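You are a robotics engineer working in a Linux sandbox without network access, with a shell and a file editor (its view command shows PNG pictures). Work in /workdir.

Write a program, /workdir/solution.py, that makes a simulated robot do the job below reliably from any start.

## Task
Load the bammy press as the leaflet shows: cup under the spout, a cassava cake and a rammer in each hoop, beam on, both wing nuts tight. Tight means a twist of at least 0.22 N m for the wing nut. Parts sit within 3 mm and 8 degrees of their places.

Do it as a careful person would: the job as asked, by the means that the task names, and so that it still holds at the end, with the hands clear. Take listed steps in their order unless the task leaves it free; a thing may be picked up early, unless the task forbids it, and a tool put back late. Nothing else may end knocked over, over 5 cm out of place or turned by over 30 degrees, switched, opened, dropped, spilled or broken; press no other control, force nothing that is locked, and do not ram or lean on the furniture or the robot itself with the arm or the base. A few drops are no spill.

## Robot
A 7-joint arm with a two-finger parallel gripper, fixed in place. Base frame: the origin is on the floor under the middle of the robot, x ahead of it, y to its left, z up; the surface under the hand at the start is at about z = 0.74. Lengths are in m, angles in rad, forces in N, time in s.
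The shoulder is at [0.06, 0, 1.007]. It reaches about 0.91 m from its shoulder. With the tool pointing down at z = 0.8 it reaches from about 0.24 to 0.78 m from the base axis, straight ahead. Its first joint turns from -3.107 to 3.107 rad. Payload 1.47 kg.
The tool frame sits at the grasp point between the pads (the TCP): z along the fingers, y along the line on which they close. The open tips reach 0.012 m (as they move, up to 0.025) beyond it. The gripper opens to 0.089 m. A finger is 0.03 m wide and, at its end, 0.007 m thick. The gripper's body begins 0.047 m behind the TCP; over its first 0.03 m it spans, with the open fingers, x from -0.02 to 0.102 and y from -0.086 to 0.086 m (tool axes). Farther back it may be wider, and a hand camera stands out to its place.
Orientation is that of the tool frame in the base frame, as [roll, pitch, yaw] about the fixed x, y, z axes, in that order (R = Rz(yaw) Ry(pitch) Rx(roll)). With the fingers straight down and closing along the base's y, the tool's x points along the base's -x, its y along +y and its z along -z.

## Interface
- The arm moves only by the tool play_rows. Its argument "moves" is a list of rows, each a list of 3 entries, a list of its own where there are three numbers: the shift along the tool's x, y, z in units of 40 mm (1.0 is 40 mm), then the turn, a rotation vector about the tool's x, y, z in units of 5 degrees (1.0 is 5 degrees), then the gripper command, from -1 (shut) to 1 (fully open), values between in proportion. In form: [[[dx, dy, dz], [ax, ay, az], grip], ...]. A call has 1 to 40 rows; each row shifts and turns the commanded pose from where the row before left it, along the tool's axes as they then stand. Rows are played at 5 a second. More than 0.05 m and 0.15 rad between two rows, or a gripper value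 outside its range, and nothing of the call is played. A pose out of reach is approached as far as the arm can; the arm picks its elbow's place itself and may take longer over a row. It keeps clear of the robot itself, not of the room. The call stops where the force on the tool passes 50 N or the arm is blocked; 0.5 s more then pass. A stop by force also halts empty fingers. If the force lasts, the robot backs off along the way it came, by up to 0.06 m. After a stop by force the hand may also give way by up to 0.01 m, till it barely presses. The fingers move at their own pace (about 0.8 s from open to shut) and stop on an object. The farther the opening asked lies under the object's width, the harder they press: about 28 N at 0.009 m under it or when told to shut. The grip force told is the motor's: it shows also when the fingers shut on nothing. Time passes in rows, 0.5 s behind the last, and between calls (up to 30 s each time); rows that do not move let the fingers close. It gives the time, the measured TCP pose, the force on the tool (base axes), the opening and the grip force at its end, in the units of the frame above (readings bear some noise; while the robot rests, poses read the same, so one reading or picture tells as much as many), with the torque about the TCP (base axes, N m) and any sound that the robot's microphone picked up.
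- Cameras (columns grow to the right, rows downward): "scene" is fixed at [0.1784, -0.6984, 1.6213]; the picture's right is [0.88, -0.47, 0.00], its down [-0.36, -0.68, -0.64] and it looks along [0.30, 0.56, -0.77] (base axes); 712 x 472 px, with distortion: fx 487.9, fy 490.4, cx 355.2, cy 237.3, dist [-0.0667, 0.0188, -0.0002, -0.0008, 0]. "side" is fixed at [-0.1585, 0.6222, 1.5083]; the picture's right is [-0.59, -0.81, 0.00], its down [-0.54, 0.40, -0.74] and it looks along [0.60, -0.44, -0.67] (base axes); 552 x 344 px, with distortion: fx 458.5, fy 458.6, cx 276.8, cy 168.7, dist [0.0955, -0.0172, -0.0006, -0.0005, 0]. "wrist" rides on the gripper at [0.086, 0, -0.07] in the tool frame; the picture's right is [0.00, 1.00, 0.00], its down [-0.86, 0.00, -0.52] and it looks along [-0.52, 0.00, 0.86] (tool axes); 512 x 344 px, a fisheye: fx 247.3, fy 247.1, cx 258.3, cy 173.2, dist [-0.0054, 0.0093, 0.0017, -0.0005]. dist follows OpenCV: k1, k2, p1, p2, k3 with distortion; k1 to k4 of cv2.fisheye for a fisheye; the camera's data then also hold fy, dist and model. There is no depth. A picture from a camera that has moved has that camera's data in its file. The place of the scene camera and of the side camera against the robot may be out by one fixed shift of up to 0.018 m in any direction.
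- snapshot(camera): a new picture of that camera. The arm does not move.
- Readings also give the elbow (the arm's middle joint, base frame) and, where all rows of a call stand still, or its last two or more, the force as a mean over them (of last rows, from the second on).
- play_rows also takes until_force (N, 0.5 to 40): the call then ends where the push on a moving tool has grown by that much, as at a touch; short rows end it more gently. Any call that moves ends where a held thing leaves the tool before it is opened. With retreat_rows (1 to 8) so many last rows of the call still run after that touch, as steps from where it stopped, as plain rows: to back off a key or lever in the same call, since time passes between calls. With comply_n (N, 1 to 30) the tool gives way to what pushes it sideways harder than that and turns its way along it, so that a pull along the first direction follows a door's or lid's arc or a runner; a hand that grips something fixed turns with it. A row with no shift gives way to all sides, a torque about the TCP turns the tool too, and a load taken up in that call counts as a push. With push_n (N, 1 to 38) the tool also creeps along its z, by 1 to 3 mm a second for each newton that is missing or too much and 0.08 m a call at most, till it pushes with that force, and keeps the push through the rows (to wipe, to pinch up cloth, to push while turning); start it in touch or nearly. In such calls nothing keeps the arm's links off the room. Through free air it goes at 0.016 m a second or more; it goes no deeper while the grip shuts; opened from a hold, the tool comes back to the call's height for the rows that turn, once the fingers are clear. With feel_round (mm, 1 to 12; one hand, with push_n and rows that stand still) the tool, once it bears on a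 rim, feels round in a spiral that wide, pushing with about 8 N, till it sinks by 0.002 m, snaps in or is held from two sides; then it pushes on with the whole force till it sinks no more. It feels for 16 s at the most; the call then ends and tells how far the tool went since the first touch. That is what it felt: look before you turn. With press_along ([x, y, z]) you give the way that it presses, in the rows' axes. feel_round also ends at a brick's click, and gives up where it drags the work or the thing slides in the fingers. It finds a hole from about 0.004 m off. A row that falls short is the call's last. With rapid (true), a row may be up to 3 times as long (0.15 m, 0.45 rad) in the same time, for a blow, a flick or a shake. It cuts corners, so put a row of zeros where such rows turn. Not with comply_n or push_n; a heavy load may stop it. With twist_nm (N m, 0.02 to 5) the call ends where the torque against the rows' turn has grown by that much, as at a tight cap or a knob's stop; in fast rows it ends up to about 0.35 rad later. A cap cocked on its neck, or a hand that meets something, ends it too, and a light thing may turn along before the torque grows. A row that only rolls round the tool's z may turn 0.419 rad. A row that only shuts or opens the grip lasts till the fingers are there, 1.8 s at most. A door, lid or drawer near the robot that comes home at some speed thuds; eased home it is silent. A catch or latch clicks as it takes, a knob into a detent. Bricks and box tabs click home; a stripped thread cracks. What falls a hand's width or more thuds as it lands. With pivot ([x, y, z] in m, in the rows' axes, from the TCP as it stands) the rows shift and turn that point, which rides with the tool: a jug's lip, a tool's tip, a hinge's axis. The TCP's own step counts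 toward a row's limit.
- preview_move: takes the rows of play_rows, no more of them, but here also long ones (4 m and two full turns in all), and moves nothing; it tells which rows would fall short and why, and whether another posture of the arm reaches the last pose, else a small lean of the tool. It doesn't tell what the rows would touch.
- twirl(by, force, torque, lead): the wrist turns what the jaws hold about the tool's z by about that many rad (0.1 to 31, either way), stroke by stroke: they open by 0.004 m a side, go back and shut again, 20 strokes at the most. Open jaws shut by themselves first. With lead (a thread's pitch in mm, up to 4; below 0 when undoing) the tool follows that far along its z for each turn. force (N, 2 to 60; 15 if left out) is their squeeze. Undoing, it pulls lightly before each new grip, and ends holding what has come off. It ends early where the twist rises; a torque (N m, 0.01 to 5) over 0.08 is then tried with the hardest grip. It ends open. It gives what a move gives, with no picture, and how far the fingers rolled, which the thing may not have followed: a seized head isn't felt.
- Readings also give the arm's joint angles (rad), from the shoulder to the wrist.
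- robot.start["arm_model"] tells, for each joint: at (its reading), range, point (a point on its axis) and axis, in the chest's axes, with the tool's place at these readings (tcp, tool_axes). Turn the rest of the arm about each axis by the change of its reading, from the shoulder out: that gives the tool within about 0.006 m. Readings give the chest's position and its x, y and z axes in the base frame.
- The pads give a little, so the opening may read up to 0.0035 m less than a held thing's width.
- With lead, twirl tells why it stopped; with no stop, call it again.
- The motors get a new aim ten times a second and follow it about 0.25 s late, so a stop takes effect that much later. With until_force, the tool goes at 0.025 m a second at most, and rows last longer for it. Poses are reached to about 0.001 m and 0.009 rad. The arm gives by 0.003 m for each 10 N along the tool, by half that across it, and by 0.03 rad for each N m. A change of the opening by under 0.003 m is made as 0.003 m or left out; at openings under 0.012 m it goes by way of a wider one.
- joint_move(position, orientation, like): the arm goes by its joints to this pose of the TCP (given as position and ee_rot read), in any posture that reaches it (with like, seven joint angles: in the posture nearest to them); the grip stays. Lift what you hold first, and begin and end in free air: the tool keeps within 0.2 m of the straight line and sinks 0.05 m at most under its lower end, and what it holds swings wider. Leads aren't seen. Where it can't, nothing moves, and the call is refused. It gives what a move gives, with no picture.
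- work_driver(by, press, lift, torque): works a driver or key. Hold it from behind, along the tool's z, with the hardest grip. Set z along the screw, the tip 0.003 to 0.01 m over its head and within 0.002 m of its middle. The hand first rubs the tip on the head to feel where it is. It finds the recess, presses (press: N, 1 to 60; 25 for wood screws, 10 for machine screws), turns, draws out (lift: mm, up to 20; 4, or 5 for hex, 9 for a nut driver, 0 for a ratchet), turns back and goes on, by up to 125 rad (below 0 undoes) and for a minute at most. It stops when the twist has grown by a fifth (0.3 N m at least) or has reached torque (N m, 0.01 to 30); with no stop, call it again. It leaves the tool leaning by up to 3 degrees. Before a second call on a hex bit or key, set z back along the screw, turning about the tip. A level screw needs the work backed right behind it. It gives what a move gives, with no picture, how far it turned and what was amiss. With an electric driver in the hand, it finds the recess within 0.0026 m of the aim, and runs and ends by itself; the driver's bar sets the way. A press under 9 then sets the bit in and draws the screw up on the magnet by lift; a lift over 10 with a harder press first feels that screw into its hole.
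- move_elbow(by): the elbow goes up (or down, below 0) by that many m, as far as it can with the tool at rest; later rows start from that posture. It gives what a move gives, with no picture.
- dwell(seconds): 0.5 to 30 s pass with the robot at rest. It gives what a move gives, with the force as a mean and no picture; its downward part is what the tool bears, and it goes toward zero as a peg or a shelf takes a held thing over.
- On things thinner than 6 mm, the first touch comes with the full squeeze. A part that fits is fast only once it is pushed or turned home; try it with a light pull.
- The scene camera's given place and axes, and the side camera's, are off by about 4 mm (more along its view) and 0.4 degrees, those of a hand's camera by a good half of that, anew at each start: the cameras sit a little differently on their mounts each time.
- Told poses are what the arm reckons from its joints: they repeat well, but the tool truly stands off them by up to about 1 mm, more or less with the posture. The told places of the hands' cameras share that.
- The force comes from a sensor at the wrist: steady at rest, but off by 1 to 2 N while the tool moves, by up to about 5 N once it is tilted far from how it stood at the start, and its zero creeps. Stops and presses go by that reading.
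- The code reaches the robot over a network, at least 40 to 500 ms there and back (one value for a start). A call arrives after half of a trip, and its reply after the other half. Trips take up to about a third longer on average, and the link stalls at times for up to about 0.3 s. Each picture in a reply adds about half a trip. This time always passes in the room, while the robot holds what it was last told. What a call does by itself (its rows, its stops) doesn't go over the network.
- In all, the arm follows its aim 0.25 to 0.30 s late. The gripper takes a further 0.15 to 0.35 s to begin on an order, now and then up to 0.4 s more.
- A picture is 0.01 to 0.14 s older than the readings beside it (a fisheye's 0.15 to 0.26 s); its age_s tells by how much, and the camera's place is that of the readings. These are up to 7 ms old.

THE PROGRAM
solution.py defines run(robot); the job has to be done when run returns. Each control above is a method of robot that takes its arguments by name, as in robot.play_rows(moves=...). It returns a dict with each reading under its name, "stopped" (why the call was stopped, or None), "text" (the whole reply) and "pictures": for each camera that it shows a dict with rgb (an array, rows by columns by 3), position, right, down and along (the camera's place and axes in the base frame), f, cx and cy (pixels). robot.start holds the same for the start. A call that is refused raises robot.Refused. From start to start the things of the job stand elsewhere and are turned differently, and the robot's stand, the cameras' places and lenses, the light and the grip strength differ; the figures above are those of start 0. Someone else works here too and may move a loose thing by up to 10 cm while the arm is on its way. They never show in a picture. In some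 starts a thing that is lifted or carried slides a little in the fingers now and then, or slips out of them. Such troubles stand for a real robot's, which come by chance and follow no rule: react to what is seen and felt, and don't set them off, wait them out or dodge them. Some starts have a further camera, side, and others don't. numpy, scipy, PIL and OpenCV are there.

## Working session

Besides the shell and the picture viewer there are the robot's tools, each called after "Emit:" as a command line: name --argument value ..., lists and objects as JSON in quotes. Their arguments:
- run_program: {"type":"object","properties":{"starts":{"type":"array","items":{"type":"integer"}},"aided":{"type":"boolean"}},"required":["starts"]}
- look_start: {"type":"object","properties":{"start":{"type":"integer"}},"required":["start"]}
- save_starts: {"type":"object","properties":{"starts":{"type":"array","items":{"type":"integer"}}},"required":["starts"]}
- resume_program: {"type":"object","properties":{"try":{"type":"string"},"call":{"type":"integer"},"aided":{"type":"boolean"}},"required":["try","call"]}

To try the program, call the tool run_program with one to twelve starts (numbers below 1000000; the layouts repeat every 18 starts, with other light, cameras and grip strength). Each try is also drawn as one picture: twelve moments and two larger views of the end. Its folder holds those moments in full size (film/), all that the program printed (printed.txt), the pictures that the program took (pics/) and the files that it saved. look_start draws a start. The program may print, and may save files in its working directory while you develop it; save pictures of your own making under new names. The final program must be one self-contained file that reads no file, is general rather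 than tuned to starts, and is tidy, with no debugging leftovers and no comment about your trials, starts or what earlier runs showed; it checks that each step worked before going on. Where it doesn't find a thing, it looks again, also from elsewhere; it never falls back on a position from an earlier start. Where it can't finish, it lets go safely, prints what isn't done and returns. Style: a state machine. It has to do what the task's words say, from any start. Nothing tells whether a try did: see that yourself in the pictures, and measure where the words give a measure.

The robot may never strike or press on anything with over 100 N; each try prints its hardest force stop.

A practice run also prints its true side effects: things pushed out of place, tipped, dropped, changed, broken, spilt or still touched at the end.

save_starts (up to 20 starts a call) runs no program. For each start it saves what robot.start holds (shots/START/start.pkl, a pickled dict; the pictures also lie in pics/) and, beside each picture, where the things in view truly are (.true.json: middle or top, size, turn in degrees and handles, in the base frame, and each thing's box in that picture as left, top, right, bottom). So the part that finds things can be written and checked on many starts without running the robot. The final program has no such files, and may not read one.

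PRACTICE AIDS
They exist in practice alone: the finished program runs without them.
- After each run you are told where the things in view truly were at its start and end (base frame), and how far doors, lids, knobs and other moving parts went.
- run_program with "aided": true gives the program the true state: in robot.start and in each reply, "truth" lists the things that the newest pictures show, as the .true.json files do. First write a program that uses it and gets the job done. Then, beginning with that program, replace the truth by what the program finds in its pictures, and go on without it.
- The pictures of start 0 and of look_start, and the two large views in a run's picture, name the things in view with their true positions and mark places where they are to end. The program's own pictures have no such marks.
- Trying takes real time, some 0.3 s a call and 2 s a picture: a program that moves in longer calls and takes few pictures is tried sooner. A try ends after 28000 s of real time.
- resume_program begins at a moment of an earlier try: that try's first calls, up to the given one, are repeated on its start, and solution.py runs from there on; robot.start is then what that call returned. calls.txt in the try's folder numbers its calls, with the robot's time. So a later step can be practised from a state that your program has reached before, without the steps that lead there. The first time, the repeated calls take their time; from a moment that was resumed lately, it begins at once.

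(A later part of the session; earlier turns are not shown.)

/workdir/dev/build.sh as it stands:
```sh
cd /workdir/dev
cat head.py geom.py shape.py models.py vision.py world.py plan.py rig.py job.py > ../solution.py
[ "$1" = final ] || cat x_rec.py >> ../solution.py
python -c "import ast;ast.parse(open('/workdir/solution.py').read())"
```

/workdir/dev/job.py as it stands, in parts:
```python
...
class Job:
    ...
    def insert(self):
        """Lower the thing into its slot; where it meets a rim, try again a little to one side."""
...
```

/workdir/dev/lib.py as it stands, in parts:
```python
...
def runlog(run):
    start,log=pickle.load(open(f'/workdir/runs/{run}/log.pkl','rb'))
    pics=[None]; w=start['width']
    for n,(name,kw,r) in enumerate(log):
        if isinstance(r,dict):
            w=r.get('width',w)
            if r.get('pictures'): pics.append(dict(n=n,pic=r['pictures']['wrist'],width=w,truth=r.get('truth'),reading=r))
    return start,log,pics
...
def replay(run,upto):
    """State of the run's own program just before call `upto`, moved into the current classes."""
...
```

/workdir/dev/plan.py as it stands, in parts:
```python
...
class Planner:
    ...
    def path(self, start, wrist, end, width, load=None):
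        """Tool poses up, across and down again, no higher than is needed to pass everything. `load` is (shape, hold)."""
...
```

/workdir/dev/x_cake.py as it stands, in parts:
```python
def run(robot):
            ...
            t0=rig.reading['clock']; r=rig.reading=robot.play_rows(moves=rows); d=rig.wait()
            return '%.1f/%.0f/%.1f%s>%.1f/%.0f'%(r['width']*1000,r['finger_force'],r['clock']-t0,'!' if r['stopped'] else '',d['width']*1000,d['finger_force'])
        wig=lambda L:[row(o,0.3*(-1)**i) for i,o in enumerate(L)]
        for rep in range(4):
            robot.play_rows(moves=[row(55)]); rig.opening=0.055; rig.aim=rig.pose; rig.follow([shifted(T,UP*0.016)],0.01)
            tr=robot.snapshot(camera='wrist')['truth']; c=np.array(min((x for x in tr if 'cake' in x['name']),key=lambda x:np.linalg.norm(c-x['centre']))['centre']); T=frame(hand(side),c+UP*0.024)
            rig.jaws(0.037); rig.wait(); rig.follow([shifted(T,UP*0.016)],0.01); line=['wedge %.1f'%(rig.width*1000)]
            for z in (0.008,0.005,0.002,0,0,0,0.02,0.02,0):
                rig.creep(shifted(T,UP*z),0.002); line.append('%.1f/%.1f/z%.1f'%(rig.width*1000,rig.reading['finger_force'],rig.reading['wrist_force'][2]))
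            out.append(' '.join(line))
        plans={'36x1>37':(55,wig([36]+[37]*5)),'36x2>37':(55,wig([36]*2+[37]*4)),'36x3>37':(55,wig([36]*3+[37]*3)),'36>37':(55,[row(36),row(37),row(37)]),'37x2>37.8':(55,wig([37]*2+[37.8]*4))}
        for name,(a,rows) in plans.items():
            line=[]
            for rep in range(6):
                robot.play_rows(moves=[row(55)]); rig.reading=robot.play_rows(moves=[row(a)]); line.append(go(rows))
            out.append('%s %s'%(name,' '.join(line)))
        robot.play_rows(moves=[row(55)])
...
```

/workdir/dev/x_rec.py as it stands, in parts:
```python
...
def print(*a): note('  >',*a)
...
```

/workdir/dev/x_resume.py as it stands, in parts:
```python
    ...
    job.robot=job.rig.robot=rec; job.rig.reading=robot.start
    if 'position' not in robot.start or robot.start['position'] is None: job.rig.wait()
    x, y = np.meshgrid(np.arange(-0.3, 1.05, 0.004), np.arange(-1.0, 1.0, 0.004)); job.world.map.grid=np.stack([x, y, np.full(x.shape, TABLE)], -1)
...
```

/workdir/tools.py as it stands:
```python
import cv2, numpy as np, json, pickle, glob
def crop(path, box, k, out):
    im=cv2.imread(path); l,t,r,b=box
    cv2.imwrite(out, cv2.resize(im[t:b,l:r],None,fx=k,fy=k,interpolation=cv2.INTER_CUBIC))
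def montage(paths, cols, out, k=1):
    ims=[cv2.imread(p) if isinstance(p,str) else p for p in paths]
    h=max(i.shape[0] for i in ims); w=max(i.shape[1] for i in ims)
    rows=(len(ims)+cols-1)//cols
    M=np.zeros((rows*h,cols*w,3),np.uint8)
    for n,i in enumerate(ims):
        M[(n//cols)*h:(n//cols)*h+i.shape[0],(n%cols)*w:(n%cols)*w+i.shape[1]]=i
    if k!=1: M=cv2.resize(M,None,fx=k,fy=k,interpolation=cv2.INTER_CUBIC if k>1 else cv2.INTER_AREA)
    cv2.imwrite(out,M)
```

```bash
cd /workdir/dev; sh build.sh final; cat rig.py; cat job.py
```

```text
# ---- The robot ----

class Setback(Exception):
    """A step did not work; the state machine sorts things out and tries again."""


class Rig:
    """The robot, in the frame of its wrist camera's pictures."""

    def __init__(self, robot):
        self.robot, self.reading = robot, robot.start
        self.arm, self.camera = Arm(robot.start), Camera()
        self.offsets = [np.zeros(3)]
        self.aim, self.opening = self.pose, WIDE

    @property
    def offset(self):
        return np.median(self.offsets[-15:], 0)

    @property
    def pose(self):
        return frame(Rotation.from_euler("xyz", self.reading["ee_rot"]).as_matrix(), self.reading["position"] + self.offset)

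    @property
    def width(self):
        return self.reading["width"]

    @property
    def wrist(self):
        return self.reading["joint angles"][6]

    @property
    def grip(self):
        return float(np.clip(2 * self.opening / WIDE - 1, -1, 1))

    def wait(self):
        self.reading = self.robot.dwell(seconds=0.5)
        return self.reading

    def wait_for_jaws(self):
        """On something soft the jaws may go on correcting their opening for some seconds."""
        widths = [self.width]
        while len(widths) < 3 or np.ptp(widths[-3:]) > 0.0005 and len(widths) < 12:
            widths.append(self.wait()["width"])
        self.jaws(self.opening)

    def look(self):
        self.wait()
        view = View(self.robot.snapshot(camera="wrist")["pictures"]["wrist"], self.width, self.camera)
        self.offsets.append(view.tool[:3, 3] - self.reading["position"])
        return view

    def swing(self, tool):
        """Go by the joints, into the posture that the planner reckons with."""
        angles = Rotation.from_matrix(tool[:3, :3]).as_euler("xyz")
        self.reading = self.robot.joint_move(position=(tool[:3, 3] - self.offset).tolist(), orientation=angles.tolist(),
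                                             like=self.arm.solve(tool)[0][0].tolist())
        self.aim = tool if self.reading["stopped"] is None else self.pose

    def play(self, poses, **guards):
        """One row for each pose. Tells whether a guard ended the move early."""
        for first in range(0, len(poses), 40):
            rows = []
            for pose in poses[first:first + 40]:
                step = inv(self.aim) @ pose
                spin = Rotation.from_matrix(step[:3, :3]).as_rotvec(degrees=True)
                rows.append([(step[:3, 3] / 0.04).tolist(), (spin / 5).tolist(), self.grip])
                self.aim = pose
            self.reading = self.robot.play_rows(moves=rows, **guards)
            why = self.reading["stopped"]
            if why:
                self.aim = self.pose
                if "asked" in why:
                    return True
                raise Setback(why)
        return False

    def follow(self, poses, pace):
        """Along the poses, gathering speed and easing off; `pace` is the longest row in metres."""
        poses = [self.aim, *poses]
        marks = np.cumsum([0] + [max(d, a / 3) + 1e-9 for d, a in map(apart, poses, poses[1:])])
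        rows, done = [], 0.0
        while done < marks[-1]:
            done = min(marks[-1], done + min(pace, 0.008 + 0.7 * done, 0.006 + 0.4 * (marks[-1] - done)))
            i = min(np.searchsorted(marks, done), len(marks) - 1)
            rows.append(blend(poses[i - 1], poses[i], (done - marks[i - 1]) / (marks[i] - marks[i - 1])))
        self.play(rows)
        distance, angle = apart(self.pose, self.aim)
        self.aim = blend(self.aim, self.pose, 0.3 if distance < 0.002 and angle < 0.02 else 1.0)

    def creep(self, tool, step, **guards):
        distance, angle = apart(self.aim, tool)
        count = max(1, math.ceil(max(distance / step, angle / 0.14)))
        return self.play([blend(self.aim, tool, (i + 1) / count) for i in range(count)], **guards)

    def roll(self, angle, step, **guards):
        count = max(1, math.ceil(abs(angle) / step))
        return self.play([self.aim @ frame(about_z(angle * (i + 1) / count)) for i in range(count)], **guards)

    def jaws(self, opening):
        self.opening = opening
        for _ in range(2):
            self.reading = self.robot.play_rows(moves=[[[0, 0, 0], [0, 0, 0], self.grip]])
            if self.reading["stopped"] is None:
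                break
            self.aim = self.pose


# ---- The job ----

@dataclass(eq=False)
class Slot:
    """A place in the press. Heights are those of the thing above where it is to end."""
    kind: Kind
    base: "Slot | None"
    at: tuple
    entry: float            # here it first could touch
    bottom: float = -0.003  # the hand goes no deeper than this
    force: float = 5.0      # a push of so many newtons ends the way down
    thing: "Thing | None" = None
    tries: int = 0
    setbacks: int = 0

    @property
    def place(self):
        """Where it lies in the press when all that is under it sits true."""
        return np.add(self.at, self.base.place if self.base else 0)


def slots_in_order():
    board = Slot(BOARD, None, (0, 0, BED_TOP), ROD_TOP - BED_TOP, force=8)
    hoops = [Slot(HOOP, board, (x, 0, BOARD_TOP - BED_TOP), 0.005) for x in SEATS]
    cakes = [Slot(CAKE, hoop, (0, 0, 0), HOOP.height, 0.028, 2) for hoop in hoops]
    rammers = [Slot(RAMMER, hoop, (0, 0, CAKE.height), HOOP.height - CAKE.height, 0.001, 2.5) for hoop in hoops]
    beam = Slot(BEAM, None, (0, 0, POST_TOP), ROD_TOP - POST_TOP, force=8)
    seat = POST_TOP + BEAM.height
    nuts = [Slot(NUT, None, (x, 0, seat), ROD_TOP - seat, ROD_TOP - seat - 0.005, 3) for x in (-ROD_X, ROD_X)]
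    return [Slot(CUP, None, (0, RING_Y, PLATE_TOP), 0.007), board, *hoops, *cakes, *rammers, beam, *nuts]


class State(Enum):
    SURVEY = auto()
    CALIBRATE = auto()
    TAKE_STOCK = auto()
    CHOOSE = auto()
    LOCATE = auto()
    SEARCH = auto()
    APPROACH = auto()
    MAKE_ROOM = auto()
    DRAG = auto()
    TAKE = auto()
    SET_ASIDE = auto()
    BRING = auto()
    INSERT = auto()
    EASE_DOWN = auto()
    LEVEL = auto()
    START_THREAD = auto()
    TIGHTEN = auto()
    VERIFY = auto()
    INSPECT = auto()
    RECOVER = auto()
    FINISH = auto()
    DONE = auto()


class Job:
    """The state machine: each state is the method of its name and returns the next state."""

    def __init__(self, robot):
        self.robot, self.rig = robot, Rig(robot)
        self.slots = slots_in_order()
        self.world = self.planner = None
        self.views = []       # the latest survey
        self.sights = []      # close pictures of the thing in question
        self.searched = []    # the pictures in which a search has just found it
        self.slot = self.thing = self.grasp = self.hold = self.target = None
        self.direct = False
        self.surveys = self.setbacks = 0

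    def run(self):
        state = State.SURVEY
        while state is not State.DONE:
            try:
                state = getattr(self, state.name.lower())()
            except (Setback, self.robot.Refused, ValueError, cv2.error) as trouble:
                print(f"{state.name.lower()}: {trouble}")
                state = {State.RECOVER: State.FINISH, State.FINISH: State.DONE}.get(state, State.RECOVER)

    # Moving and looking

    def travel(self, tool):
        rig, load = self.rig, None if self.hold is None else (self.thing.kind.shape, self.hold)
        path = self.planner.path(rig.aim, rig.wrist, tool, max(rig.width, rig.opening), load)
        if path is None:
            raise Setback("no free way")
        rig.follow(path, 0.03 if load else 0.046)
        if apart(rig.pose, tool)[0] > 0.003:
            rig.follow([tool], 0.02)
        if apart(rig.pose, tool)[0] > 0.02:
            raise Setback("the arm fell short")

    def rise(self, by):
        self.rig.follow([shifted(self.rig.aim, UP * by)], 0.02)

    def look_at(self, point, distance, **wishes):
        tool = self.planner.viewpoint(point, distance, **wishes)
        if tool is None:
            raise Setback("no place to look from")
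        self.travel(tool)
        self.right_elbow()
        if self.rig.opening < WIDE:
            self.rig.jaws(WIDE)
        return self.rig.look()

    def right_elbow(self):
        """Bring the elbow back on top, where the planner reckons with it."""
        rig = self.rig
        now = np.array(rig.reading["joint angles"])
        if abs(now[2]) > 0.25:
            qs = np.linspace(now, rig.arm.solve(rig.aim)[0][0], 12)
            if all(min(self.planner.room(tool, q, WIDE), self.planner.over_table(tool, WIDE)) > 0.02
                   for tool, q in zip(rig.arm.forward(qs)[0], qs)):
                with suppress(self.robot.Refused):
                    rig.swing(rig.aim)

    def goal(self, slot):
        """The slot on its base as that sits, drawn a little towards its true place so that small misses do not add up."""
        press = self.world.press.pose
        point = carry(slot.base.thing.pose if slot.base else press, slot.at)
        miss = (carry(press, slot.place) - point) * [1, 1, 0]
        return frame(press[:3, :3], point + miss * LEEWAY / max(LEEWAY, np.linalg.norm(miss)))

    def holding(self):
        """Whether the fingers feel the thing. A lying nut may turn in them, so any firm hold of it will do."""
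        width, force = self.rig.width, self.rig.reading["finger_force"]
        if self.thing.kind is CAKE:
            return width < self.grasp.width and (force > 0.5 or self.rig.wait()["finger_force"] > 0.5)
        any_hold = self.thing.kind is NUT and self.thing.tilt > 0.5 and width > 0.012
        return force > 8 and (any_hold or abs(width - self.grasp.width) < 0.004)

    def check_hold(self):
        """Make sure that the thing is still in the hand and see how it has slid there. A cake is only felt."""
        hold = self.hold if self.thing.kind is CAKE else held_pose(self.rig.look(), self.thing.kind, self.hold)
        if hold is None or not self.holding():
            raise Setback(f"the {self.thing.kind.name} is not in the hand as it should be")
        self.hold = hold

    def let_go(self, margin):
        """Open the hand and note where the thing should now be."""
        self.thing = Thing(self.thing.kind, self.rig.pose @ self.hold)
        self.rig.jaws(min(WIDE, self.grasp.width + 2 * margin))
        self.hold = None

    # States

    def survey(self):
        """Take pictures of the whole table; the first time, find the press in them."""
        rig = self.rig
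        self.surveys += 1
        if self.surveys > 6:
            return State.FINISH
        skew = 0.2 * ((self.surveys + 1) % 3 - 2) if self.surveys > 1 else 0.0
        stations = [(a, 0.56, 0.54) for a in np.linspace(-1.35, 1.35, 7)] + [(a, 0.38, 0.26) for a in np.linspace(1.1, -1.1, 4)]
        self.views = []
        for azimuth, radius, lean in stations:
            target = [*(rig.arm.shoulder + about_z(azimuth + skew)[:, 0] * radius)[:2], TABLE]
            tool = looking(target, 0.4, azimuth + skew, lean)
            if self.planner is None or self.views:
                rig.swing(tool)
            else:
                self.travel(tool)
            if rig.opening < WIDE:
                rig.jaws(WIDE)
            self.views.append(rig.look())
        if self.planner is not None:
            return State.TAKE_STOCK
        table_map = TableMap(self.views, TABLE)
        rig.camera.grey = table_map.grey
        finds = [sharpen(best_views(self.views, t.middle, (), 4) or self.views, t, FLAT)
                 for t in sweep(self.views, PRESS, table_map.spots(step=2), rest_turns(PRESS, [0]))]
        press = max(finds, key=lambda t: t.score, default=None)
        if press is None or press.score < PRESS.doubtful / 2:
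            return State.SURVEY
        self.world = World(table_map, press)
        self.world.leaflet = self.find_leaflet()
        self.planner = Planner(rig.arm, self.world)
        return State.CALIBRATE

    def find_leaflet(self):
        """The leaflet stands behind the press and faces the same way."""
        press = self.world.press
        shifts = lattice(np.arange(-0.15, 0.15, 0.004), np.arange(-0.09, 0.09, 0.004), [0]) @ press.pose[:3, :3].T
        guesses = []
        for angle in np.arange(-8, 9) * 0.02:
            pose = press.pose @ frame(about_z(angle), (0, 0.17, 0))
            scores = edge_scores(best_views(self.views, pose[:3, 3], [press]), LEAFLET, pose, shifts, [press], 0.003)
            guesses.append((scores.max(), shifted(pose, shifts[scores.argmax()])))
        return Thing(LEAFLET, *max(guesses, key=lambda g: g[0])[::-1])

    def calibrate(self):
        """Pictures of the press from all round tell where it stands and how the camera sits on the hand."""
        world, views = self.world, []
        front = heading(world.press.pose[:3, 1])
        stations = [(0.1, 2.3, 0), (0.1, 1.2, 0.45), (0.08, 0, 0.75), (0, 0, 0), (-0.08, 0, 0.75), (-0.1, -1.2, 0.45), (-0.1, -2.3, 0)]
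        for x, side, lean in stations:
            target = carry(world.press.pose, (x, -0.02, 0.07))
            views.append(self.look_at(target, 0.24, side=front + side, lean=lean, slack=(0, 0.3, -0.3)))
        world.press = fit(views, world.press, (0.01, 0.01, 0.002, 0, 0, 0.03), (), (10, 8, 6, 4, 3, 2, 1.5, 1.5), calibrate=True)
        if world.press.score < PRESS.doubtful:
            self.world = self.planner = None
            return State.SURVEY
        self.views += views
        return State.TAKE_STOCK

    def missing(self, kind):
        wanted = sum(slot.kind is kind and slot.thing is None for slot in self.slots)
        return wanted - sum(thing.kind is kind for thing in self.world.loose)

    def lodged(self, views, kind):
        """Things of the kind now due that have got into an open slot, or part of the way in."""
        slots = [slot for slot in self.slots if kind is slot.kind is self.slot.kind is not CAKE and slot.thing is None]
        finds = [self.world.on_way_down(views, kind, self.goal(slot), slot.entry) for slot in slots]
        return [thing for thing in finds if thing.score > kind.doubtful + 0.05]

    def take_stock(self):
        """Find all the parts that are still to go in, upright ones first."""
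        world = self.world
        world.loose = self.lodged(self.views, self.slot.kind) if self.slot else []
        strictness = 1.0 if self.surveys < 3 else 0.75
        for toppled in (False, True):
            for kind in (BOARD, BEAM, CAKE, RAMMER, NUT, CUP, HOOP):
                if self.missing(kind) > 0:
                    spots = world.floor(world.map.spots(step=1 + kind.long))
                    spots = spots if toppled else spots[spots[:, 2] < world.table + 0.001]
                    tilts = kind.rests if toppled or kind is NUT else [0]
                    world.loose += world.detect(self.views, kind, spots, tilts, self.missing(kind), strictness=strictness)
        world.map.vouch([thing for thing in world.others() if thing.score > 0.4])
        return State.CHOOSE
< truncated lines 341-427 >
..."
        if not self.plan_grasp():
            return State.MAKE_ROOM
        self.travel(shifted(self.grasp.tool, UP * Planner.HOVER))
        view = self.rig.look()
        if self.world.settle([view], self.thing).edges < 0.25:
            return State.SEARCH
        found = self.world.settle(self.sights + [view], self.thing)
        moved = np.linalg.norm(found.middle - self.thing.middle)
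        if found.edges < 0.25 or moved > 0.006:
            self.replace(found)
            return State.LOCATE
        if moved < 0.0018 or found.edges > 0.8 * self.thing.edges:
            self.replace(found)
        return State.TAKE if self.plan_grasp() else State.MAKE_ROOM

    def make_room(self):
        """The fingers do not get at the thing: clear a loose neighbour away first, or else draw the thing into the open."""
        world, thing = self.world, self.thing
        gaps = {t: world.clearance(t.kind.shape, t.pose, [thing], 0.2) for t in world.loose if t is not thing}
        neighbours = sorted((t for t in gaps if gaps[t] < 0.05), key=gaps.get)
        if not neighbours or self.slot.tries % 5 == 0:
            return State.DRAG
        self.thing = neighbours[self.slot.tries // 4 % len(neighbours)]
        return State.LOCATE

    def drag(self):
        """Press shut fingers lightly on the thing and draw it along the table."""
        rig, thing = self.rig, self.thing
        plan = self.planner.dragging(thing, self.slot.tries)
        if plan is None:
            raise Setback(f"no way to take the {thing.kind.name}")
        tool, way = plan
        rig.jaws(0.0)
        self.travel(shifted(tool, UP * 0.02))
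        if not rig.creep(shifted(tool, UP * -0.012), 0.001, until_force=2.5):
            raise Setback(f"the fingers missed the {thing.kind.name}")
        stroke = [shifted(rig.aim, way * share) for share in np.r_[np.zeros(6), np.linspace(0, 1, 14)]]
        rig.play(stroke, push_n=3, press_along=(-rig.aim[2, :3]).tolist())
        rig.aim = rig.pose
        self.rise(0.03)
        self.replace(Thing(thing.kind, shifted(thing.pose, way)))
        return State.LOCATE

    def take(self):
        """Grip the part and lift it. A cake is only squeezed by a few millimetres, so that it keeps no dent."""
        rig, grasp, kind = self.rig, self.grasp, self.thing.kind
        if apart(rig.aim, shifted(grasp.tool, UP * Planner.HOVER))[1] > 0.2:
            self.travel(shifted(grasp.tool, UP * Planner.HOVER))
        rig.jaws(grasp.opening)
        rig.follow([shifted(grasp.tool, UP * Planner.HOVER)], 0.02)
        if rig.creep(grasp.tool, 0.004, until_force=4) and rig.pose[2, 3] > grasp.tool[2, 3] + 0.005:
            raise Setback("the fingers met something on the way down")
        for opening in (grasp.width - 0.005, grasp.width - 0.007) if kind is CAKE else [0.0]:
            rig.jaws(opening)
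            if kind is CAKE:
                rig.wait_for_jaws()
            if self.holding():
                break
            rig.jaws(grasp.opening)
        else:
            raise Setback(f"the fingers missed the {kind.name}")
        self.hold = inv(rig.pose) @ self.thing.pose
        self.hold[1, 3] = grasp.hold[1, 3]
        self.replace(None)
        self.rise(Planner.HOVER)
        if not self.direct:
            return State.SET_ASIDE
        self.check_hold()
        return State.BRING

    def set_aside(self):
        """Stand the held thing on a free place, as upright as the hand can."""
        kind, tool = self.thing.kind, self.planner.set_down(self.thing, self.hold, self.grasp.width)
        if tool is None:
            raise Setback("no free place to set it down")
        self.travel(shifted(tool, UP * 0.025))
        self.rig.creep(tool, 0.002, until_force=3)
        self.let_go(0.008)
        self.rise(Planner.HOVER)
        self.replace(self.planner.landed(kind, self.thing.pose))
        return State.LOCATE if kind is self.slot.kind else State.CHOOSE

    def bring(self):
        """Carry the part to just above its slot."""
        option = self.planner.delivery(self.slot, self.goal(self.slot), self.hold, self.grasp.width)
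        if option is None:
            return State.SET_ASIDE
        self.target = option[1]
        self.travel(shifted(self.target @ inv(self.hold), UP * (self.slot.entry + 0.02)))
        return State.INSERT

    def aim_for(self, pose):
        """The aim that brings the held thing to this pose, allowing for how the arm missed its last aim."""
        return pose @ inv(self.hold) @ inv(blend(self.rig.aim, self.rig.pose, 0.6)) @ self.rig.aim

    def insert(self):
        """Lower the thing into its slot; where it meets a rim, try again a little to one side."""
        rig, slot = self.rig, self.slot
        for along, across in [(0, 0), (0, 0), (1, 0), (-1, 0), (0, 1), (0, -1), (2, 0), (-2, 0), (1, 1), (-1, -1)]:
            self.check_hold()
            if apart(rig.pose @ self.hold, self.target)[1] > 0.05:
                option = self.planner.delivery(slot, self.goal(slot), self.hold, self.grasp.width)
                if option is None:
                    break
                self.target = option[1]
                self.travel(shifted(self.target @ inv(self.hold), UP * (slot.entry + 0.02)))
                self.check_hold()
            seat = self.aim_for(shifted(self.target, about_z(heading(rig.aim[:3, 1])) @ [across, along, 0] / 1000))
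            rig.follow([shifted(seat, UP * (slot.entry + 0.005))], 0.01)
            inside = max(slot.bottom, slot.entry - 0.008)
            stopped = rig.creep(shifted(seat, UP * inside), 0.0015, until_force=slot.force)
            if slot.kind is NUT and rig.pose[2, 3] - seat[2, 3] < slot.entry + 0.003:
                return State.START_THREAD
            if slot.kind.long and not stopped:
                return State.EASE_DOWN
            if not stopped and inside > slot.bottom:
                rig.creep(shifted(seat, UP * slot.bottom), 0.0025, until_force=slot.force)
            if rig.pose[2, 3] - seat[2, 3] - max(slot.bottom, 0) < (0.0025 if slot.kind in (HOOP, CUP) else 0.004):
                self.let_go(0.004)
                self.rise(0.03)
                return State.LEVEL if slot.kind is CAKE else State.VERIFY
            rig.follow([shifted(seat, UP * (slot.entry + 0.012))], 0.01)
        self.rise(0.02)
        return State.SET_ASIDE

    def ease_down(self):
        """The rods thicken below their threads and a hole may catch there: waggle the part past, and see that it stays level."""
        rig, slot = self.rig, self.slot
        step = ROD_STEP - slot.at[2]
        for attempt in range(6):
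            seat = self.aim_for(self.target)
            rig.creep(shifted(seat, UP * (step + 0.002)), 0.002, until_force=15)
            strokes = [about_z(attempt + 1.2 * (i // 4))[:, 0] * (0.0017 if i % 4 < 2 else -0.0017) for i in range(32)] + [np.zeros(3)]
            rig.play([shifted(seat, stroke + UP * (step + 0.002 - 0.0065 * i / 32)) for i, stroke in enumerate(strokes)])
            if slot.kind is BEAM:
                rig.creep(shifted(seat, UP * slot.bottom), 0.001, until_force=slot.force)
            self.check_hold()
            if abs((rig.pose @ self.hold)[2, 0]) < 0.009:
                if slot.kind is BOARD:
                    rig.creep(shifted(self.aim_for(self.target), UP * slot.bottom), 0.0025, until_force=slot.force)
                if (rig.pose @ self.hold)[2, 3] - self.target[2, 3] < 0.004:
                    self.let_go(0.004)
                    self.rise(max(0.03, slot.entry))
                    return State.VERIFY
        raise Setback(f"the {slot.kind.name} does not go down the rods")

    def level(self):
        """Reach into the hoop with shut fingers, to just above a flat cake; pat a cocked one down all round."""
        rig, goal = self.rig, self.goal(self.slot)
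        along = heading(goal[:3, 0])
        side = along if math.cos(along - self.planner.outward(goal[:3, 3])) > 0 else along + np.pi
        middle = frame(hand(side), goal[:3, 3] + UP * (CAKE.height + 0.002 + fingertip(0.0)))
        rig.jaws(0.0)
        for attempt, (x, y) in enumerate([(0, 0), (0, 7), (0, 0), (0, -7), (0, 0), (4, 0), (0, 0), (-4, 0), (0, 0)]):
            low = middle @ frame(p=(x / 1000, y / 1000, 0))
            self.travel(shifted(low, UP * 0.025))
            cocked = rig.creep(low, 0.001 if attempt else 0.0015, until_force=3.5)
            rig.follow([shifted(low, UP * 0.025)], 0.02)
            if not cocked and x == y == 0:
                self.thing = Thing(CAKE, goal)
                return State.VERIFY
        raise Setback("the cake does not lie flat")

    def start_thread(self):
        """Turn the nut once round under a light push; a light pull then tells whether the thread has it."""
        rig = self.rig
        angle = 2.6 - rig.wrist
        count = math.ceil(angle / 0.13)
        rig.play([rig.aim @ self.hold @ frame(about_z(-angle * (i + 1) / count)) @ inv(self.hold) for i in range(count)], push_n=4)
        rig.aim = seated = rig.pose
        if not rig.creep(shifted(seated, UP * 0.015), 0.001, until_force=7):
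            self.rise(0.01)
            self.slot.tries += 1
            return State.SET_ASIDE if self.slot.tries % 3 == 0 else State.BRING
        rig.creep(seated, 0.002)
        self.let_go(0.006)
        return State.TIGHTEN

    def tighten(self):
        """Half-turn strokes by the flats of the wings until the twist rises, then small steps to a firm twist."""
        rig, goal = self.rig, self.goal(self.slot)
        wings, height = heading(self.thing.pose[:3, 0]), self.thing.pose[2, 3] - goal[2, 3]
        outward, misses = self.planner.outward(goal[:3, 3]), 0
        if apart(rig.aim, goal)[0] > 0.06:
            rig.jaws(0.056)
            self.travel(frame(hand(outward - (outward - wings + 2.8) % np.pi + 2.8), goal[:3, 3] + UP * 0.07))
        for _ in range(30):
            wrist = (outward - wings + 2.8) % np.pi - 2.8
            rig.roll(wrist - (outward - heading(rig.aim[:3, 0]) + np.pi) % (2 * np.pi) + np.pi, 0.4)
            rig.aim = rig.pose
            start = frame(hand(outward - wrist), goal[:3, 3] + UP * (max(height, 0) + 0.0135 + fingertip(0.0044)))
            rig.creep(start, 0.004)
            idle = rig.wait()["torque"][2]
            rig.jaws(0.0)
            if not 0.002 < rig.width < 0.008:
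                height, misses = height + (0.003 if rig.width > 0.005 else -0.003), misses + 1
                rig.jaws(0.056)
                if misses > 3:
                    raise Setback("the wings are not between the fingers")
                continue
            angle = 1.5 - wrist
            sink = PITCH * angle / (2 * np.pi)
            if rig.creep(shifted(start, -UP * sink) @ frame(about_z(angle / 2)), 1, twist_nm=0.13) or \
                    rig.creep(shifted(start, -UP * sink) @ frame(about_z(angle)), 1, twist_nm=0.13):
                twists = [0.0]
                while len(twists) < 16 and min(twists[-2:]) < FIRM_TWIST:
                    rig.roll(0.04, 0.1)
                    twists.append(rig.reading["torque"][2] - idle)
                if min(twists[-2:]) >= FIRM_TWIST:
                    print(f"wing nut turned to {twists[-1]:.2f} N m")
                    self.thing = Thing(NUT, frame(about_z(heading(rig.pose[:3, 0])), goal[:3, 3]))
                    rig.jaws(0.056)
                    self.rise(0.04)
                    return State.VERIFY
            wings, height = heading(rig.pose[:3, 0]), max(0.0, height - sink)
            self.thing = Thing(NUT, frame(about_z(wings), goal[:3, 3] + UP * height))
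            rig.jaws(0.056)
        raise Setback("the wing nut does not come tight")

    def verify(self):
        """See that the part sits in its slot, now that the hand is off it."""
        world, slot, goal = self.world, self.slot, self.goal(self.slot)
        placed = Thing(slot.kind, frame(about_z(heading(self.thing.pose[:3, 0])), goal[:3, 3]))
        world.placed.append(placed)
        try:
            view = self.look_at(placed.middle, 0.27 if slot.kind.long else 0.2)
        finally:
            world.placed.remove(placed)
        screens = [slot.base.thing] if slot.kind is RAMMER else [world.press]
        found = placed if slot.kind is CAKE else sharpen([view], placed, (0.003, 0.003, 0.0003, 0, 0, 0.02), screens)
        seen = shows_cake(view, goal[:3, 3] + UP * CAKE.height) if slot.kind is CAKE else found.score > slot.kind.doubtful
        if not seen or apart(found.pose, placed.pose)[0] > 0.003:
            print(f"the {slot.kind.name} is not in its place")
            return State.SEARCH
        slot.thing = found
        world.placed.append(found)
        self.surveys = 0
        print(f"{slot.kind.name} in place")
        return State.CHOOSE

    def inspect(self):
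        """A last look at the parts that are not hidden under the beam."""
        world = self.world
        view = self.look_at(world.press.middle, 0.3, lean=0.8)
        for slot in self.slots:
            if slot.kind in (CUP, BOARD, BEAM, NUT):
                screens = [thing for thing in [world.press] + world.placed if thing is not slot.thing]
                if fit([view], slot.thing, (0.001, 0.001, 0.0003, 0, 0, 0.05), screens).edges < 0.15:
                    print(f"the {slot.kind.name} is no longer seen in its place")
                    slot.thing = None
        return State.FINISH

    def recover(self):
        """After a setback: free the hand, rise, and look for the thing again."""
        rig = self.rig
        self.setbacks += 1
        if self.setbacks > 2 * MOST_TRIES:
            return State.FINISH
        rig.wait()
        rig.aim = rig.pose
        if self.slot is None:
            return State.SURVEY
        self.slot.setbacks += 1
        lifted, gripping = self.hold is not None, rig.width > 0.003 and rig.reading["finger_force"] > 0.8
        if lifted and gripping:
            return State.SET_ASIDE
        if lifted:
            self.let_go(0.008)
        elif gripping:
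            rig.jaws(min(WIDE, max(0.056, rig.width + 0.01)))
        self.rise(np.clip(self.world.table + 0.2 - rig.aim[2, 3], 0.03, 0.06))
        if lifted:
            return State.SEARCH
        return State.LOCATE if self.slot.setbacks % 2 else State.SURVEY

    def finish(self):
        """Say what is not done, put down whatever is in the hand, and draw the hand back."""
        rig = self.rig
        undone = [slot.kind.name for slot in self.slots if slot.thing is None]
        print("not done: " + ", ".join(undone) if undone else "the press is loaded")
        if self.hold is not None:
            with suppress(Setback):
                rig.creep(shifted(rig.aim, UP * (self.world.table - rig.aim[2, 3])), 0.003, until_force=3)
            self.let_go(0.008)
            self.rise(0.05)
        if self.planner is not None:
            self.look_at(self.world.press.middle, 0.42)
        return State.DONE


def run(robot):
    Job(robot).run()
```

```bash
cd /workdir/dev; cat > /tmp/a.py <<'E'
import sys; sys.path.insert(0,'/workdir/dev')
from lib import *
job,log,pics=replay('035_start104',531)
print('aim',job.rig.aim)
for i in range(527,534):
    n,kw,r=log[i]
    print(i,n,{k:(v if k!='moves' else len(v)) for k,v in kw.items()}, r if isinstance(r,str) else (r.get('position'),r.get('ee_rot'),r.get('stopped'),r.get('wrist_force')))
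print('refused before',sum(isinstance(r,str) for _,_,r in log[:531]))
s,l,p=runlog('036_start104')
print('start',s.get('position'),s.get('ee_rot'))
for i in range(0,4):
    n,kw,r=l[i]
    print(i,n,{k:(v if k!='moves' else len(v)) for k,v in kw.items()}, r if isinstance(r,str) else (r.get('position'),r.get('ee_rot'),r.get('stopped'),r.get('wrist_force')))
print(np.array(l[0][1]['moves'],dtype=object)[:12])
E
python3 /tmp/a.py; sed -n 1,12p ../runs/036_start104/trace.txt; sed -n 526,536p ../runs/035_start104/calls.txt | cut -c1-200
```

```text
aim [[ 0.7379  0.5097  0.4423  0.3715]
 [ 0.4372 -0.8603  0.2621 -0.1911]
 [ 0.5141  0.     -0.8577  0.8465]
 [ 0.      0.      0.      1.    ]]
527 play_rows {'moves': 23} ([0.5352, -0.2586, 0.9647], [3.14, -0.199, 0.728], None, [0.9, 0.3, -0.4])
528 joint_move {'position': [0.5352151846271643, -0.2591807339735927, 0.9650834472169803], 'orientation': [3.14111453432385, -0.19970044293620726, 0.7261089486544909], 'like': [-0.5739869915435974, 0.1989511099416184, 0.0, 1.8245109136930073, 0.2192179183851632, 1.0737521440453364, -1.400717501857458]} ([0.5352, -0.2592, 0.9649], [-3.142, -0.199, 0.728], None, [0.6, 0.5, 0.1])
529 dwell {'seconds': 0.5} ([0.5351, -0.2593, 0.9648], [-3.142, -0.199, 0.726], None, [0.5, 0.4, 0.1])
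530 snapshot {'camera': 'wrist'} (None, None, None, None)
531 play_rows {'moves': 10} ([0.3716, -0.1899, 0.8471], [3.138, -0.539, 0.538], None, [0.5, 0.6, 0.2])
532 dwell {'seconds': 0.5} ([0.3718, -0.1901, 0.8475], [3.138, -0.539, 0.538], None, [0.5, 0.7, 0.1])
533 snapshot {'camera': 'wrist'} (None, None, None, None)
refused before 0
start [0.5355, -0.2594, 0.9648] [3.142, -0.199, 0.726]
0 play_rows {'moves': 9} ([0.5517, -0.244, 0.9178], [-3.073, 0.334, 0.936], None, [0.0, 0.5, -0.2])
1 play_rows {'moves': 12} ([0.4927, -0.2119, 0.8974], [3.016, 0.091, 0.808], 'stopped in row 8: the force on the tool passed its limit at 56 N (the readings are from after the stop); the commanded pose is now the measured one', [0.2, 0.4, 0.7])
2 dwell {'seconds': 0.5} ([0.4927, -0.2117, 0.8973], [3.034, 0.096, 0.81], None, [0.1, 0.8, 0.2])
3 play_rows {'moves': 4} ([0.4927, -0.2117, 0.9405], [3.034, 0.096, 0.812], None, [0.5, 0.6, -0.2])
[[list([-0.009189580196258818, -0.02933327173718775, 0.05432743942470897]) list([0.13700513470285264, -0.23453367543657655, -0.043036600219290205]) 1.0]
 [list([-0.01290478203761769, -0.043273595391915554, 0.09083184831930602]) list([0.21573782739400907, -0.4069878171712282, -0.07955793259904266]) 1.0]
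 [list([-0.012225303518473285, -0.05416952991479096, 0.14983986601496413]) list([0.31110167141670597, -0.7144236875939228, -0.15484336121565237]) 1.0]
 [list([0.017829622573134474, -0.03449830696324041, 0.24039767004293278]) list([0.3510122703160783, -1.2622470971667066, -0.3224032337027877]) 1.0]
 [list([0.11375318864000894, 0.0512828442708127, 0.2523501150837604]) list([0.09524857100492629, -1.5024512100871423, -0.47177029824190564]) 1.0]
 [list([0.17144486584031726, 0.09671020259760243, 0.1557758518189567]) list([-0.16709025157268967, -1.0846565021773364, -0.4128441500325894]) 1.0]
 [list([0.1435806101317355, 0.0785913498986629, 0.07624889676605684]) list([-0.19930445273550115, -0.6183271461671824, -0.271638347162679]) 1.0]
 [list([0.10155040969259607, 0.05351691060779956, 0.038906532279675554]) list([-0.15459707283815421, -0.35419372484855116, -0.17111206420765365]) 1.0]
 [list([0.03048791668396611, 0.015819433561033158, 0.009823226161689846]) list([-0.04773407981559461, -0.09673881390107593, -0.04894249318093756]) 1.0]]
0 p0 approach !! stopped in row 8: the force on the tool passed its limit at 56 N (the readings are from after the stop); the commanded pose is now the measured one
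  > approach: stopped in row 8: the force on the tool passed its limit at 56 N (the readings are from after the stop); the commanded pose is now the measured one
2 p0 recover->SURVEY 0s 
4 p11 survey->TAKE_STOCK 0s 
37 p11 take_stock->CHOOSE 11s  nut:0.43/90  nut:0.39/180
37 p12 locate->APPROACH 0s wing nut [ 647.9 -414.   749. ] tilt 90 sc 0.73 | true-est [ 0.4 -0.3 -0.5] tilt 90
40 p13 approach->TAKE 1s wing nut [ 647.9 -413.8  749. ] tilt 90 sc 0.65 | true-est [ 0.4 -0.4 -0.6] tilt 90 style (0, 4) cost 2.2 direct False
43 p13 take->SET_ASIDE 0s w 0.046 f 27.5
48 p13 set_aside->LOCATE 1s 
52 p14 locate->APPROACH 0s wing nut [ 389.3 -443.7  751.2] tilt 0 sc 0.79 | true-est [ 0.   0.5 -0.8] tilt 0
56 p15 approach->TAKE 0s wing nut [ 389.4 -443.6  751.2] tilt 0 sc 0.70 | true-est [-0.1  0.4 -0.8] tilt 0 style (0, 0) cost 0.0 direct True
    p16 hold moved [-0.9  0.1  1.6] mm [0. 0. 0.] deg e0.71  0 sc 0.71 | true-est [ 0.3 -1.2  1.2] tilt 1
526 927.1 s dwell
527 927.1 s snapshot
528 932.5 s play_rows
529 933.6 s joint_move
530 934.7 s dwell
531 934.8 s snapshot
532 939.1 s play_rows
533 940.2 s dwell
534 940.2 s snapshot
535 943.7 s play_rows
536 944.8 s dwell
```

```bash
cd /workdir/dev; sed -i "s/^    if 'position' not in robot.start or robot.start\['position'\] is None: job.rig.wait()$/&\n    job.rig.aim=job.rig.pose/" x_resume.py; grep -n "rig.aim" x_resume.py; grep -n "^5[2-9][0-9] \|^6[0-2][0-9] " ../runs/035_start104/trace.txt | cut -c1-190 | head -30; sed -n 225,345p job.py
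```

```text
19:    job.rig.aim=job.rig.pose
149:531 p106 locate->APPROACH 1s wing nut [ 403.5 -172.3  750.8] tilt 180 sc 0.58 | true-est [-0.1  0.3  0.6] tilt 180
150:534 p107 approach->TAKE 0s wing nut [ 403.5 -172.3  750.8] tilt 180 sc 0.65 | true-est [-0.1  0.3  0.7] tilt 180 style (0, 0) cost 2.3 direct False
151:537 p107 take->SET_ASIDE 0s w 0.0455 f 27.6
152:542 p107 set_aside->LOCATE 1s 
153:546 p108 locate->APPROACH 0s wing nut [ 395.9 -448.5  750.8] tilt 180 sc 0.69 | true-est [0.4 0.5 0.7] tilt 180
154:550 p109 approach->TAKE 0s wing nut [ 395.9 -448.5  750.8] tilt 180 sc 0.69 | true-est [0.3 0.5 0.7] tilt 180 style (0, 0) cost 0.2 direct False
155:553 p109 take->SET_ASIDE 0s w 0.0455 f 27.3
156:558 p109 set_aside->LOCATE 0s 
157:562 p110 locate->APPROACH 0s wing nut [ 396.1 -447.9  750.8] tilt 180 sc 0.69 | true-est [ 0.2 -0.1  0.7] tilt 180
158:566 p111 approach->TAKE 0s wing nut [ 396.1 -448.   750.8] tilt 180 sc 0.69 | true-est [0.3 0.  0.6] tilt 180 style (0, 0) cost 0.2 direct False
159:569 p111 take->SET_ASIDE 0s w 0.046 f 27.6
160:574 p111 set_aside->LOCATE 0s 
161:578 p112 locate->APPROACH 1s wing nut [ 396.4 -448.1  750.8] tilt 180 sc 0.67 | true-est [-0.1  0.1  0.7] tilt 180
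162:583 p113 approach->TAKE 0s wing nut [ 396.3 -448.1  750.8] tilt 180 sc 0.66 | true-est [0.1 0.2 0.7] tilt 180 style (0, 0) cost 0.0 direct False
163:586 p113 take->SET_ASIDE 0s w 0.0455 f 27.5
164:591 p113 set_aside->LOCATE 0s 
165:595 p114 locate->APPROACH 0s wing nut [ 395.8 -448.7  750.8] tilt 180 sc 0.67 | true-est [-0.5  0.7  0.7] tilt 180
166:600 p115 approach->TAKE 0s wing nut [ 395.7 -448.7  750.8] tilt 180 sc 0.63 | true-est [-0.3  0.7  0.7] tilt 180 style (0, 0) cost 0.0 direct False
167:603 p115 take->SET_ASIDE 0s w 0.0455 f 27.9
168:608 p115 set_aside->LOCATE 0s 
169:612 p116 locate->APPROACH 0s wing nut [ 395.7 -448.4  750.8] tilt 180 sc 0.72 | true-est [-0.4  0.5  1.7] tilt 180
170:616 p117 approach->TAKE 0s wing nut [ 395.7 -448.3  750.8] tilt 180 sc 0.69 | true-est [-0.3  0.4  1.7] tilt 180 style (0, 0) cost 0.0 direct False
171:619 p117 take->SET_ASIDE 0s w 0.0455 f 28.1
172:624 p117 set_aside->LOCATE 0s 
173:628 p118 locate->APPROACH 0s wing nut [ 396.  -447.6  750.8] tilt 180 sc 0.74 | true-est [ 0.3 -0.4  0.7] tilt 180
            for kind in (BOARD, BEAM, CAKE, RAMMER, NUT, CUP, HOOP):
                if self.missing(kind) > 0:
                    spots = world.floor(world.map.spots(step=1 + kind.long))
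                    spots = spots if toppled else spots[spots[:, 2] < world.table + 0.001]
                    tilts = kind.rests if toppled or kind is NUT else [0]
                    world.loose += world.detect(self.views, kind, spots, tilts, self.missing(kind), strictness=strictness)
        world.map.vouch([thing for thing in world.others() if thing.score > 0.4])
        return State.CHOOSE

    def choose(self):
        """Go on to the next empty slot, with the handiest part for it."""
        self.slot = next((slot for slot in self.slots if slot.thing is None), None)
        if self.slot is None:
            return State.INSPECT
        things = [thing for thing in self.world.loose if thing.kind is self.slot.kind]
        if not things:
            return State.SURVEY
        self.thing = min(things, key=lambda t: t.tilt + np.linalg.norm(t.middle - self.world.press.middle))
        return State.LOCATE

    def replace(self, thing):
        """Note a new sighting of the thing in question."""
        self.world.loose = [t for t in self.world.loose if t is not self.thing] + [thing] * (thing is not None)
        self.thing = thing or self.thing

    def locate(self):
        """Look at the part from close by, to see whether it is still there and how it lies."""
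        self.slot.tries += 1
        if self.slot.tries > MOST_TRIES:
            return State.FINISH
        kind = self.thing.kind
        side = self.planner.outward(self.thing.middle) + (0.5, 0, 0, -0.5)[self.slot.tries % 4]
        self.sights, self.searched = self.searched, []
        self.sights.append(self.look_at(self.thing.middle, 0.27 if kind.long else 0.2, side=side))
        finds = [self.world.settle(self.sights, self.thing)]
        if not kind.long:
            spots = self.world.floor(self.world.map.spots(self.thing.middle, 0.02))
            finds += self.world.detect(self.sights, kind, spots, kind.rests, 1, self.thing)
        found = max(finds, key=lambda t: t.merit)
        if found.score < kind.doubtful + (0.05 if self.slot.tries < 4 else -0.04):
            return State.SEARCH
        self.replace(found)
        for slot in self.slots:
            if kind is slot.kind is self.slot.kind and slot.thing is None and self.sits_in(slot):
                self.slot = slot
                self.replace(None)
                return {CAKE: State.LEVEL, NUT: State.TIGHTEN}.get(kind, State.VERIFY)
        return State.APPROACH

    def sits_in(self, slot):
        """Whether the thing in question is in this slot already; a cake in its hoop or a nut on its rod counts at any height."""
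        thing, goal = self.thing, self.goal(slot)
        aside, above = np.linalg.norm((thing.middle - goal[:3, 3])[:2]), thing.pose[2, 3] - goal[2, 3]
        if thing.kind is CAKE:
            return aside < 0.012
        if thing.kind is NUT:
            return aside < 0.004 and thing.tilt < 0.25
        if thing.kind is RAMMER:
            return aside < 0.004 and abs(above) < 0.004 and thing.tilt < 0.12
        return aside < 0.0025 and abs(above) < 0.002 and thing.tilt < 0.06

    def search(self):
        """The thing is not where it was: look round that place, from above and from both sides."""
        world, kind, last = self.world, self.thing.kind, self.thing.middle
        self.replace(None)
        last[2] = world.table
        views = [self.look_at(last, 0.33)]
        side = self.planner.outward(last)
        views += [self.look_at(last, 0.33, side=side + aside, lean=0.2) for aside in (-1.3, 1.3)]
        for slot in self.slots:
            if kind is slot.kind is self.slot.kind is CAKE and slot.thing is None:
                if any(shows_cake(view, self.goal(slot)[:3, 3] + UP * CAKE.height) for view in views):
                    self.slot = slot
                    return State.LEVEL
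        spots = world.floor(world.map.spots(last, 0.25, 1 + kind.long))
        found = self.lodged(views, kind) or world.detect(views, kind, spots, kind.rests, 1)
        if not found and not kind.long:
            found = world.detect(views, kind, spots, [PROPPED], 1, strictness=1.3)
        if not found or found[0].score < kind.doubtful + 0.1 and self.slot.tries % 4 == 3:
            return State.SURVEY
        self.replace(found[0])
        if kind is NUT and self.slot.tries % 6 == 0 and self.thing.bottom < world.table + 0.005:
            return State.DRAG
        self.searched = views
        return State.LOCATE

    def plan_grasp(self):
        grasps, wanted = self.planner.grasps(self.thing), self.thing.kind is self.slot.kind
        self.grasp = self.planner.direct(self.thing, grasps, self.slot, self.goal(self.slot)) if wanted else None
        self.direct = self.grasp is not None
        self.grasp = self.grasp or self.planner.staging(self.thing, grasps)
        return self.grasp is not None

    def approach(self):
        """Go over the thing and make sure of its place in a second picture."""
        if not self.plan_grasp():
            return State.MAKE_ROOM
        self.travel(shifted(self.grasp.tool, UP * Planner.HOVER))
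        view = self.rig.look()
        if self.world.settle([view], self.thing).edges < 0.25:
            return State.SEARCH
        found = self.world.settle(self.sights + [view], self.thing)
        moved = np.linalg.norm(found.middle - self.thing.middle)
        if found.edges < 0.25 or moved > 0.006:
            self.replace(found)
            return State.LOCATE
        if moved < 0.0018 or found.edges > 0.8 * self.thing.edges:
            self.replace(found)
        return State.TAKE if self.plan_grasp() else State.MAKE_ROOM

    def make_room(self):
        """The fingers do not get at the thing: clear a loose neighbour away first, or else draw the thing into the open."""
        world, thing = self.world, self.thing
        gaps = {t: world.clearance(t.kind.shape, t.pose, [thing], 0.2) for t in world.loose if t is not thing}
        neighbours = sorted((t for t in gaps if gaps[t] < 0.05), key=gaps.get)
        if not neighbours or self.slot.tries % 5 == 0:
            return State.DRAG
        self.thing = neighbours[self.slot.tries // 4 % len(neighbours)]
        return State.LOCATE

    def drag(self):
```

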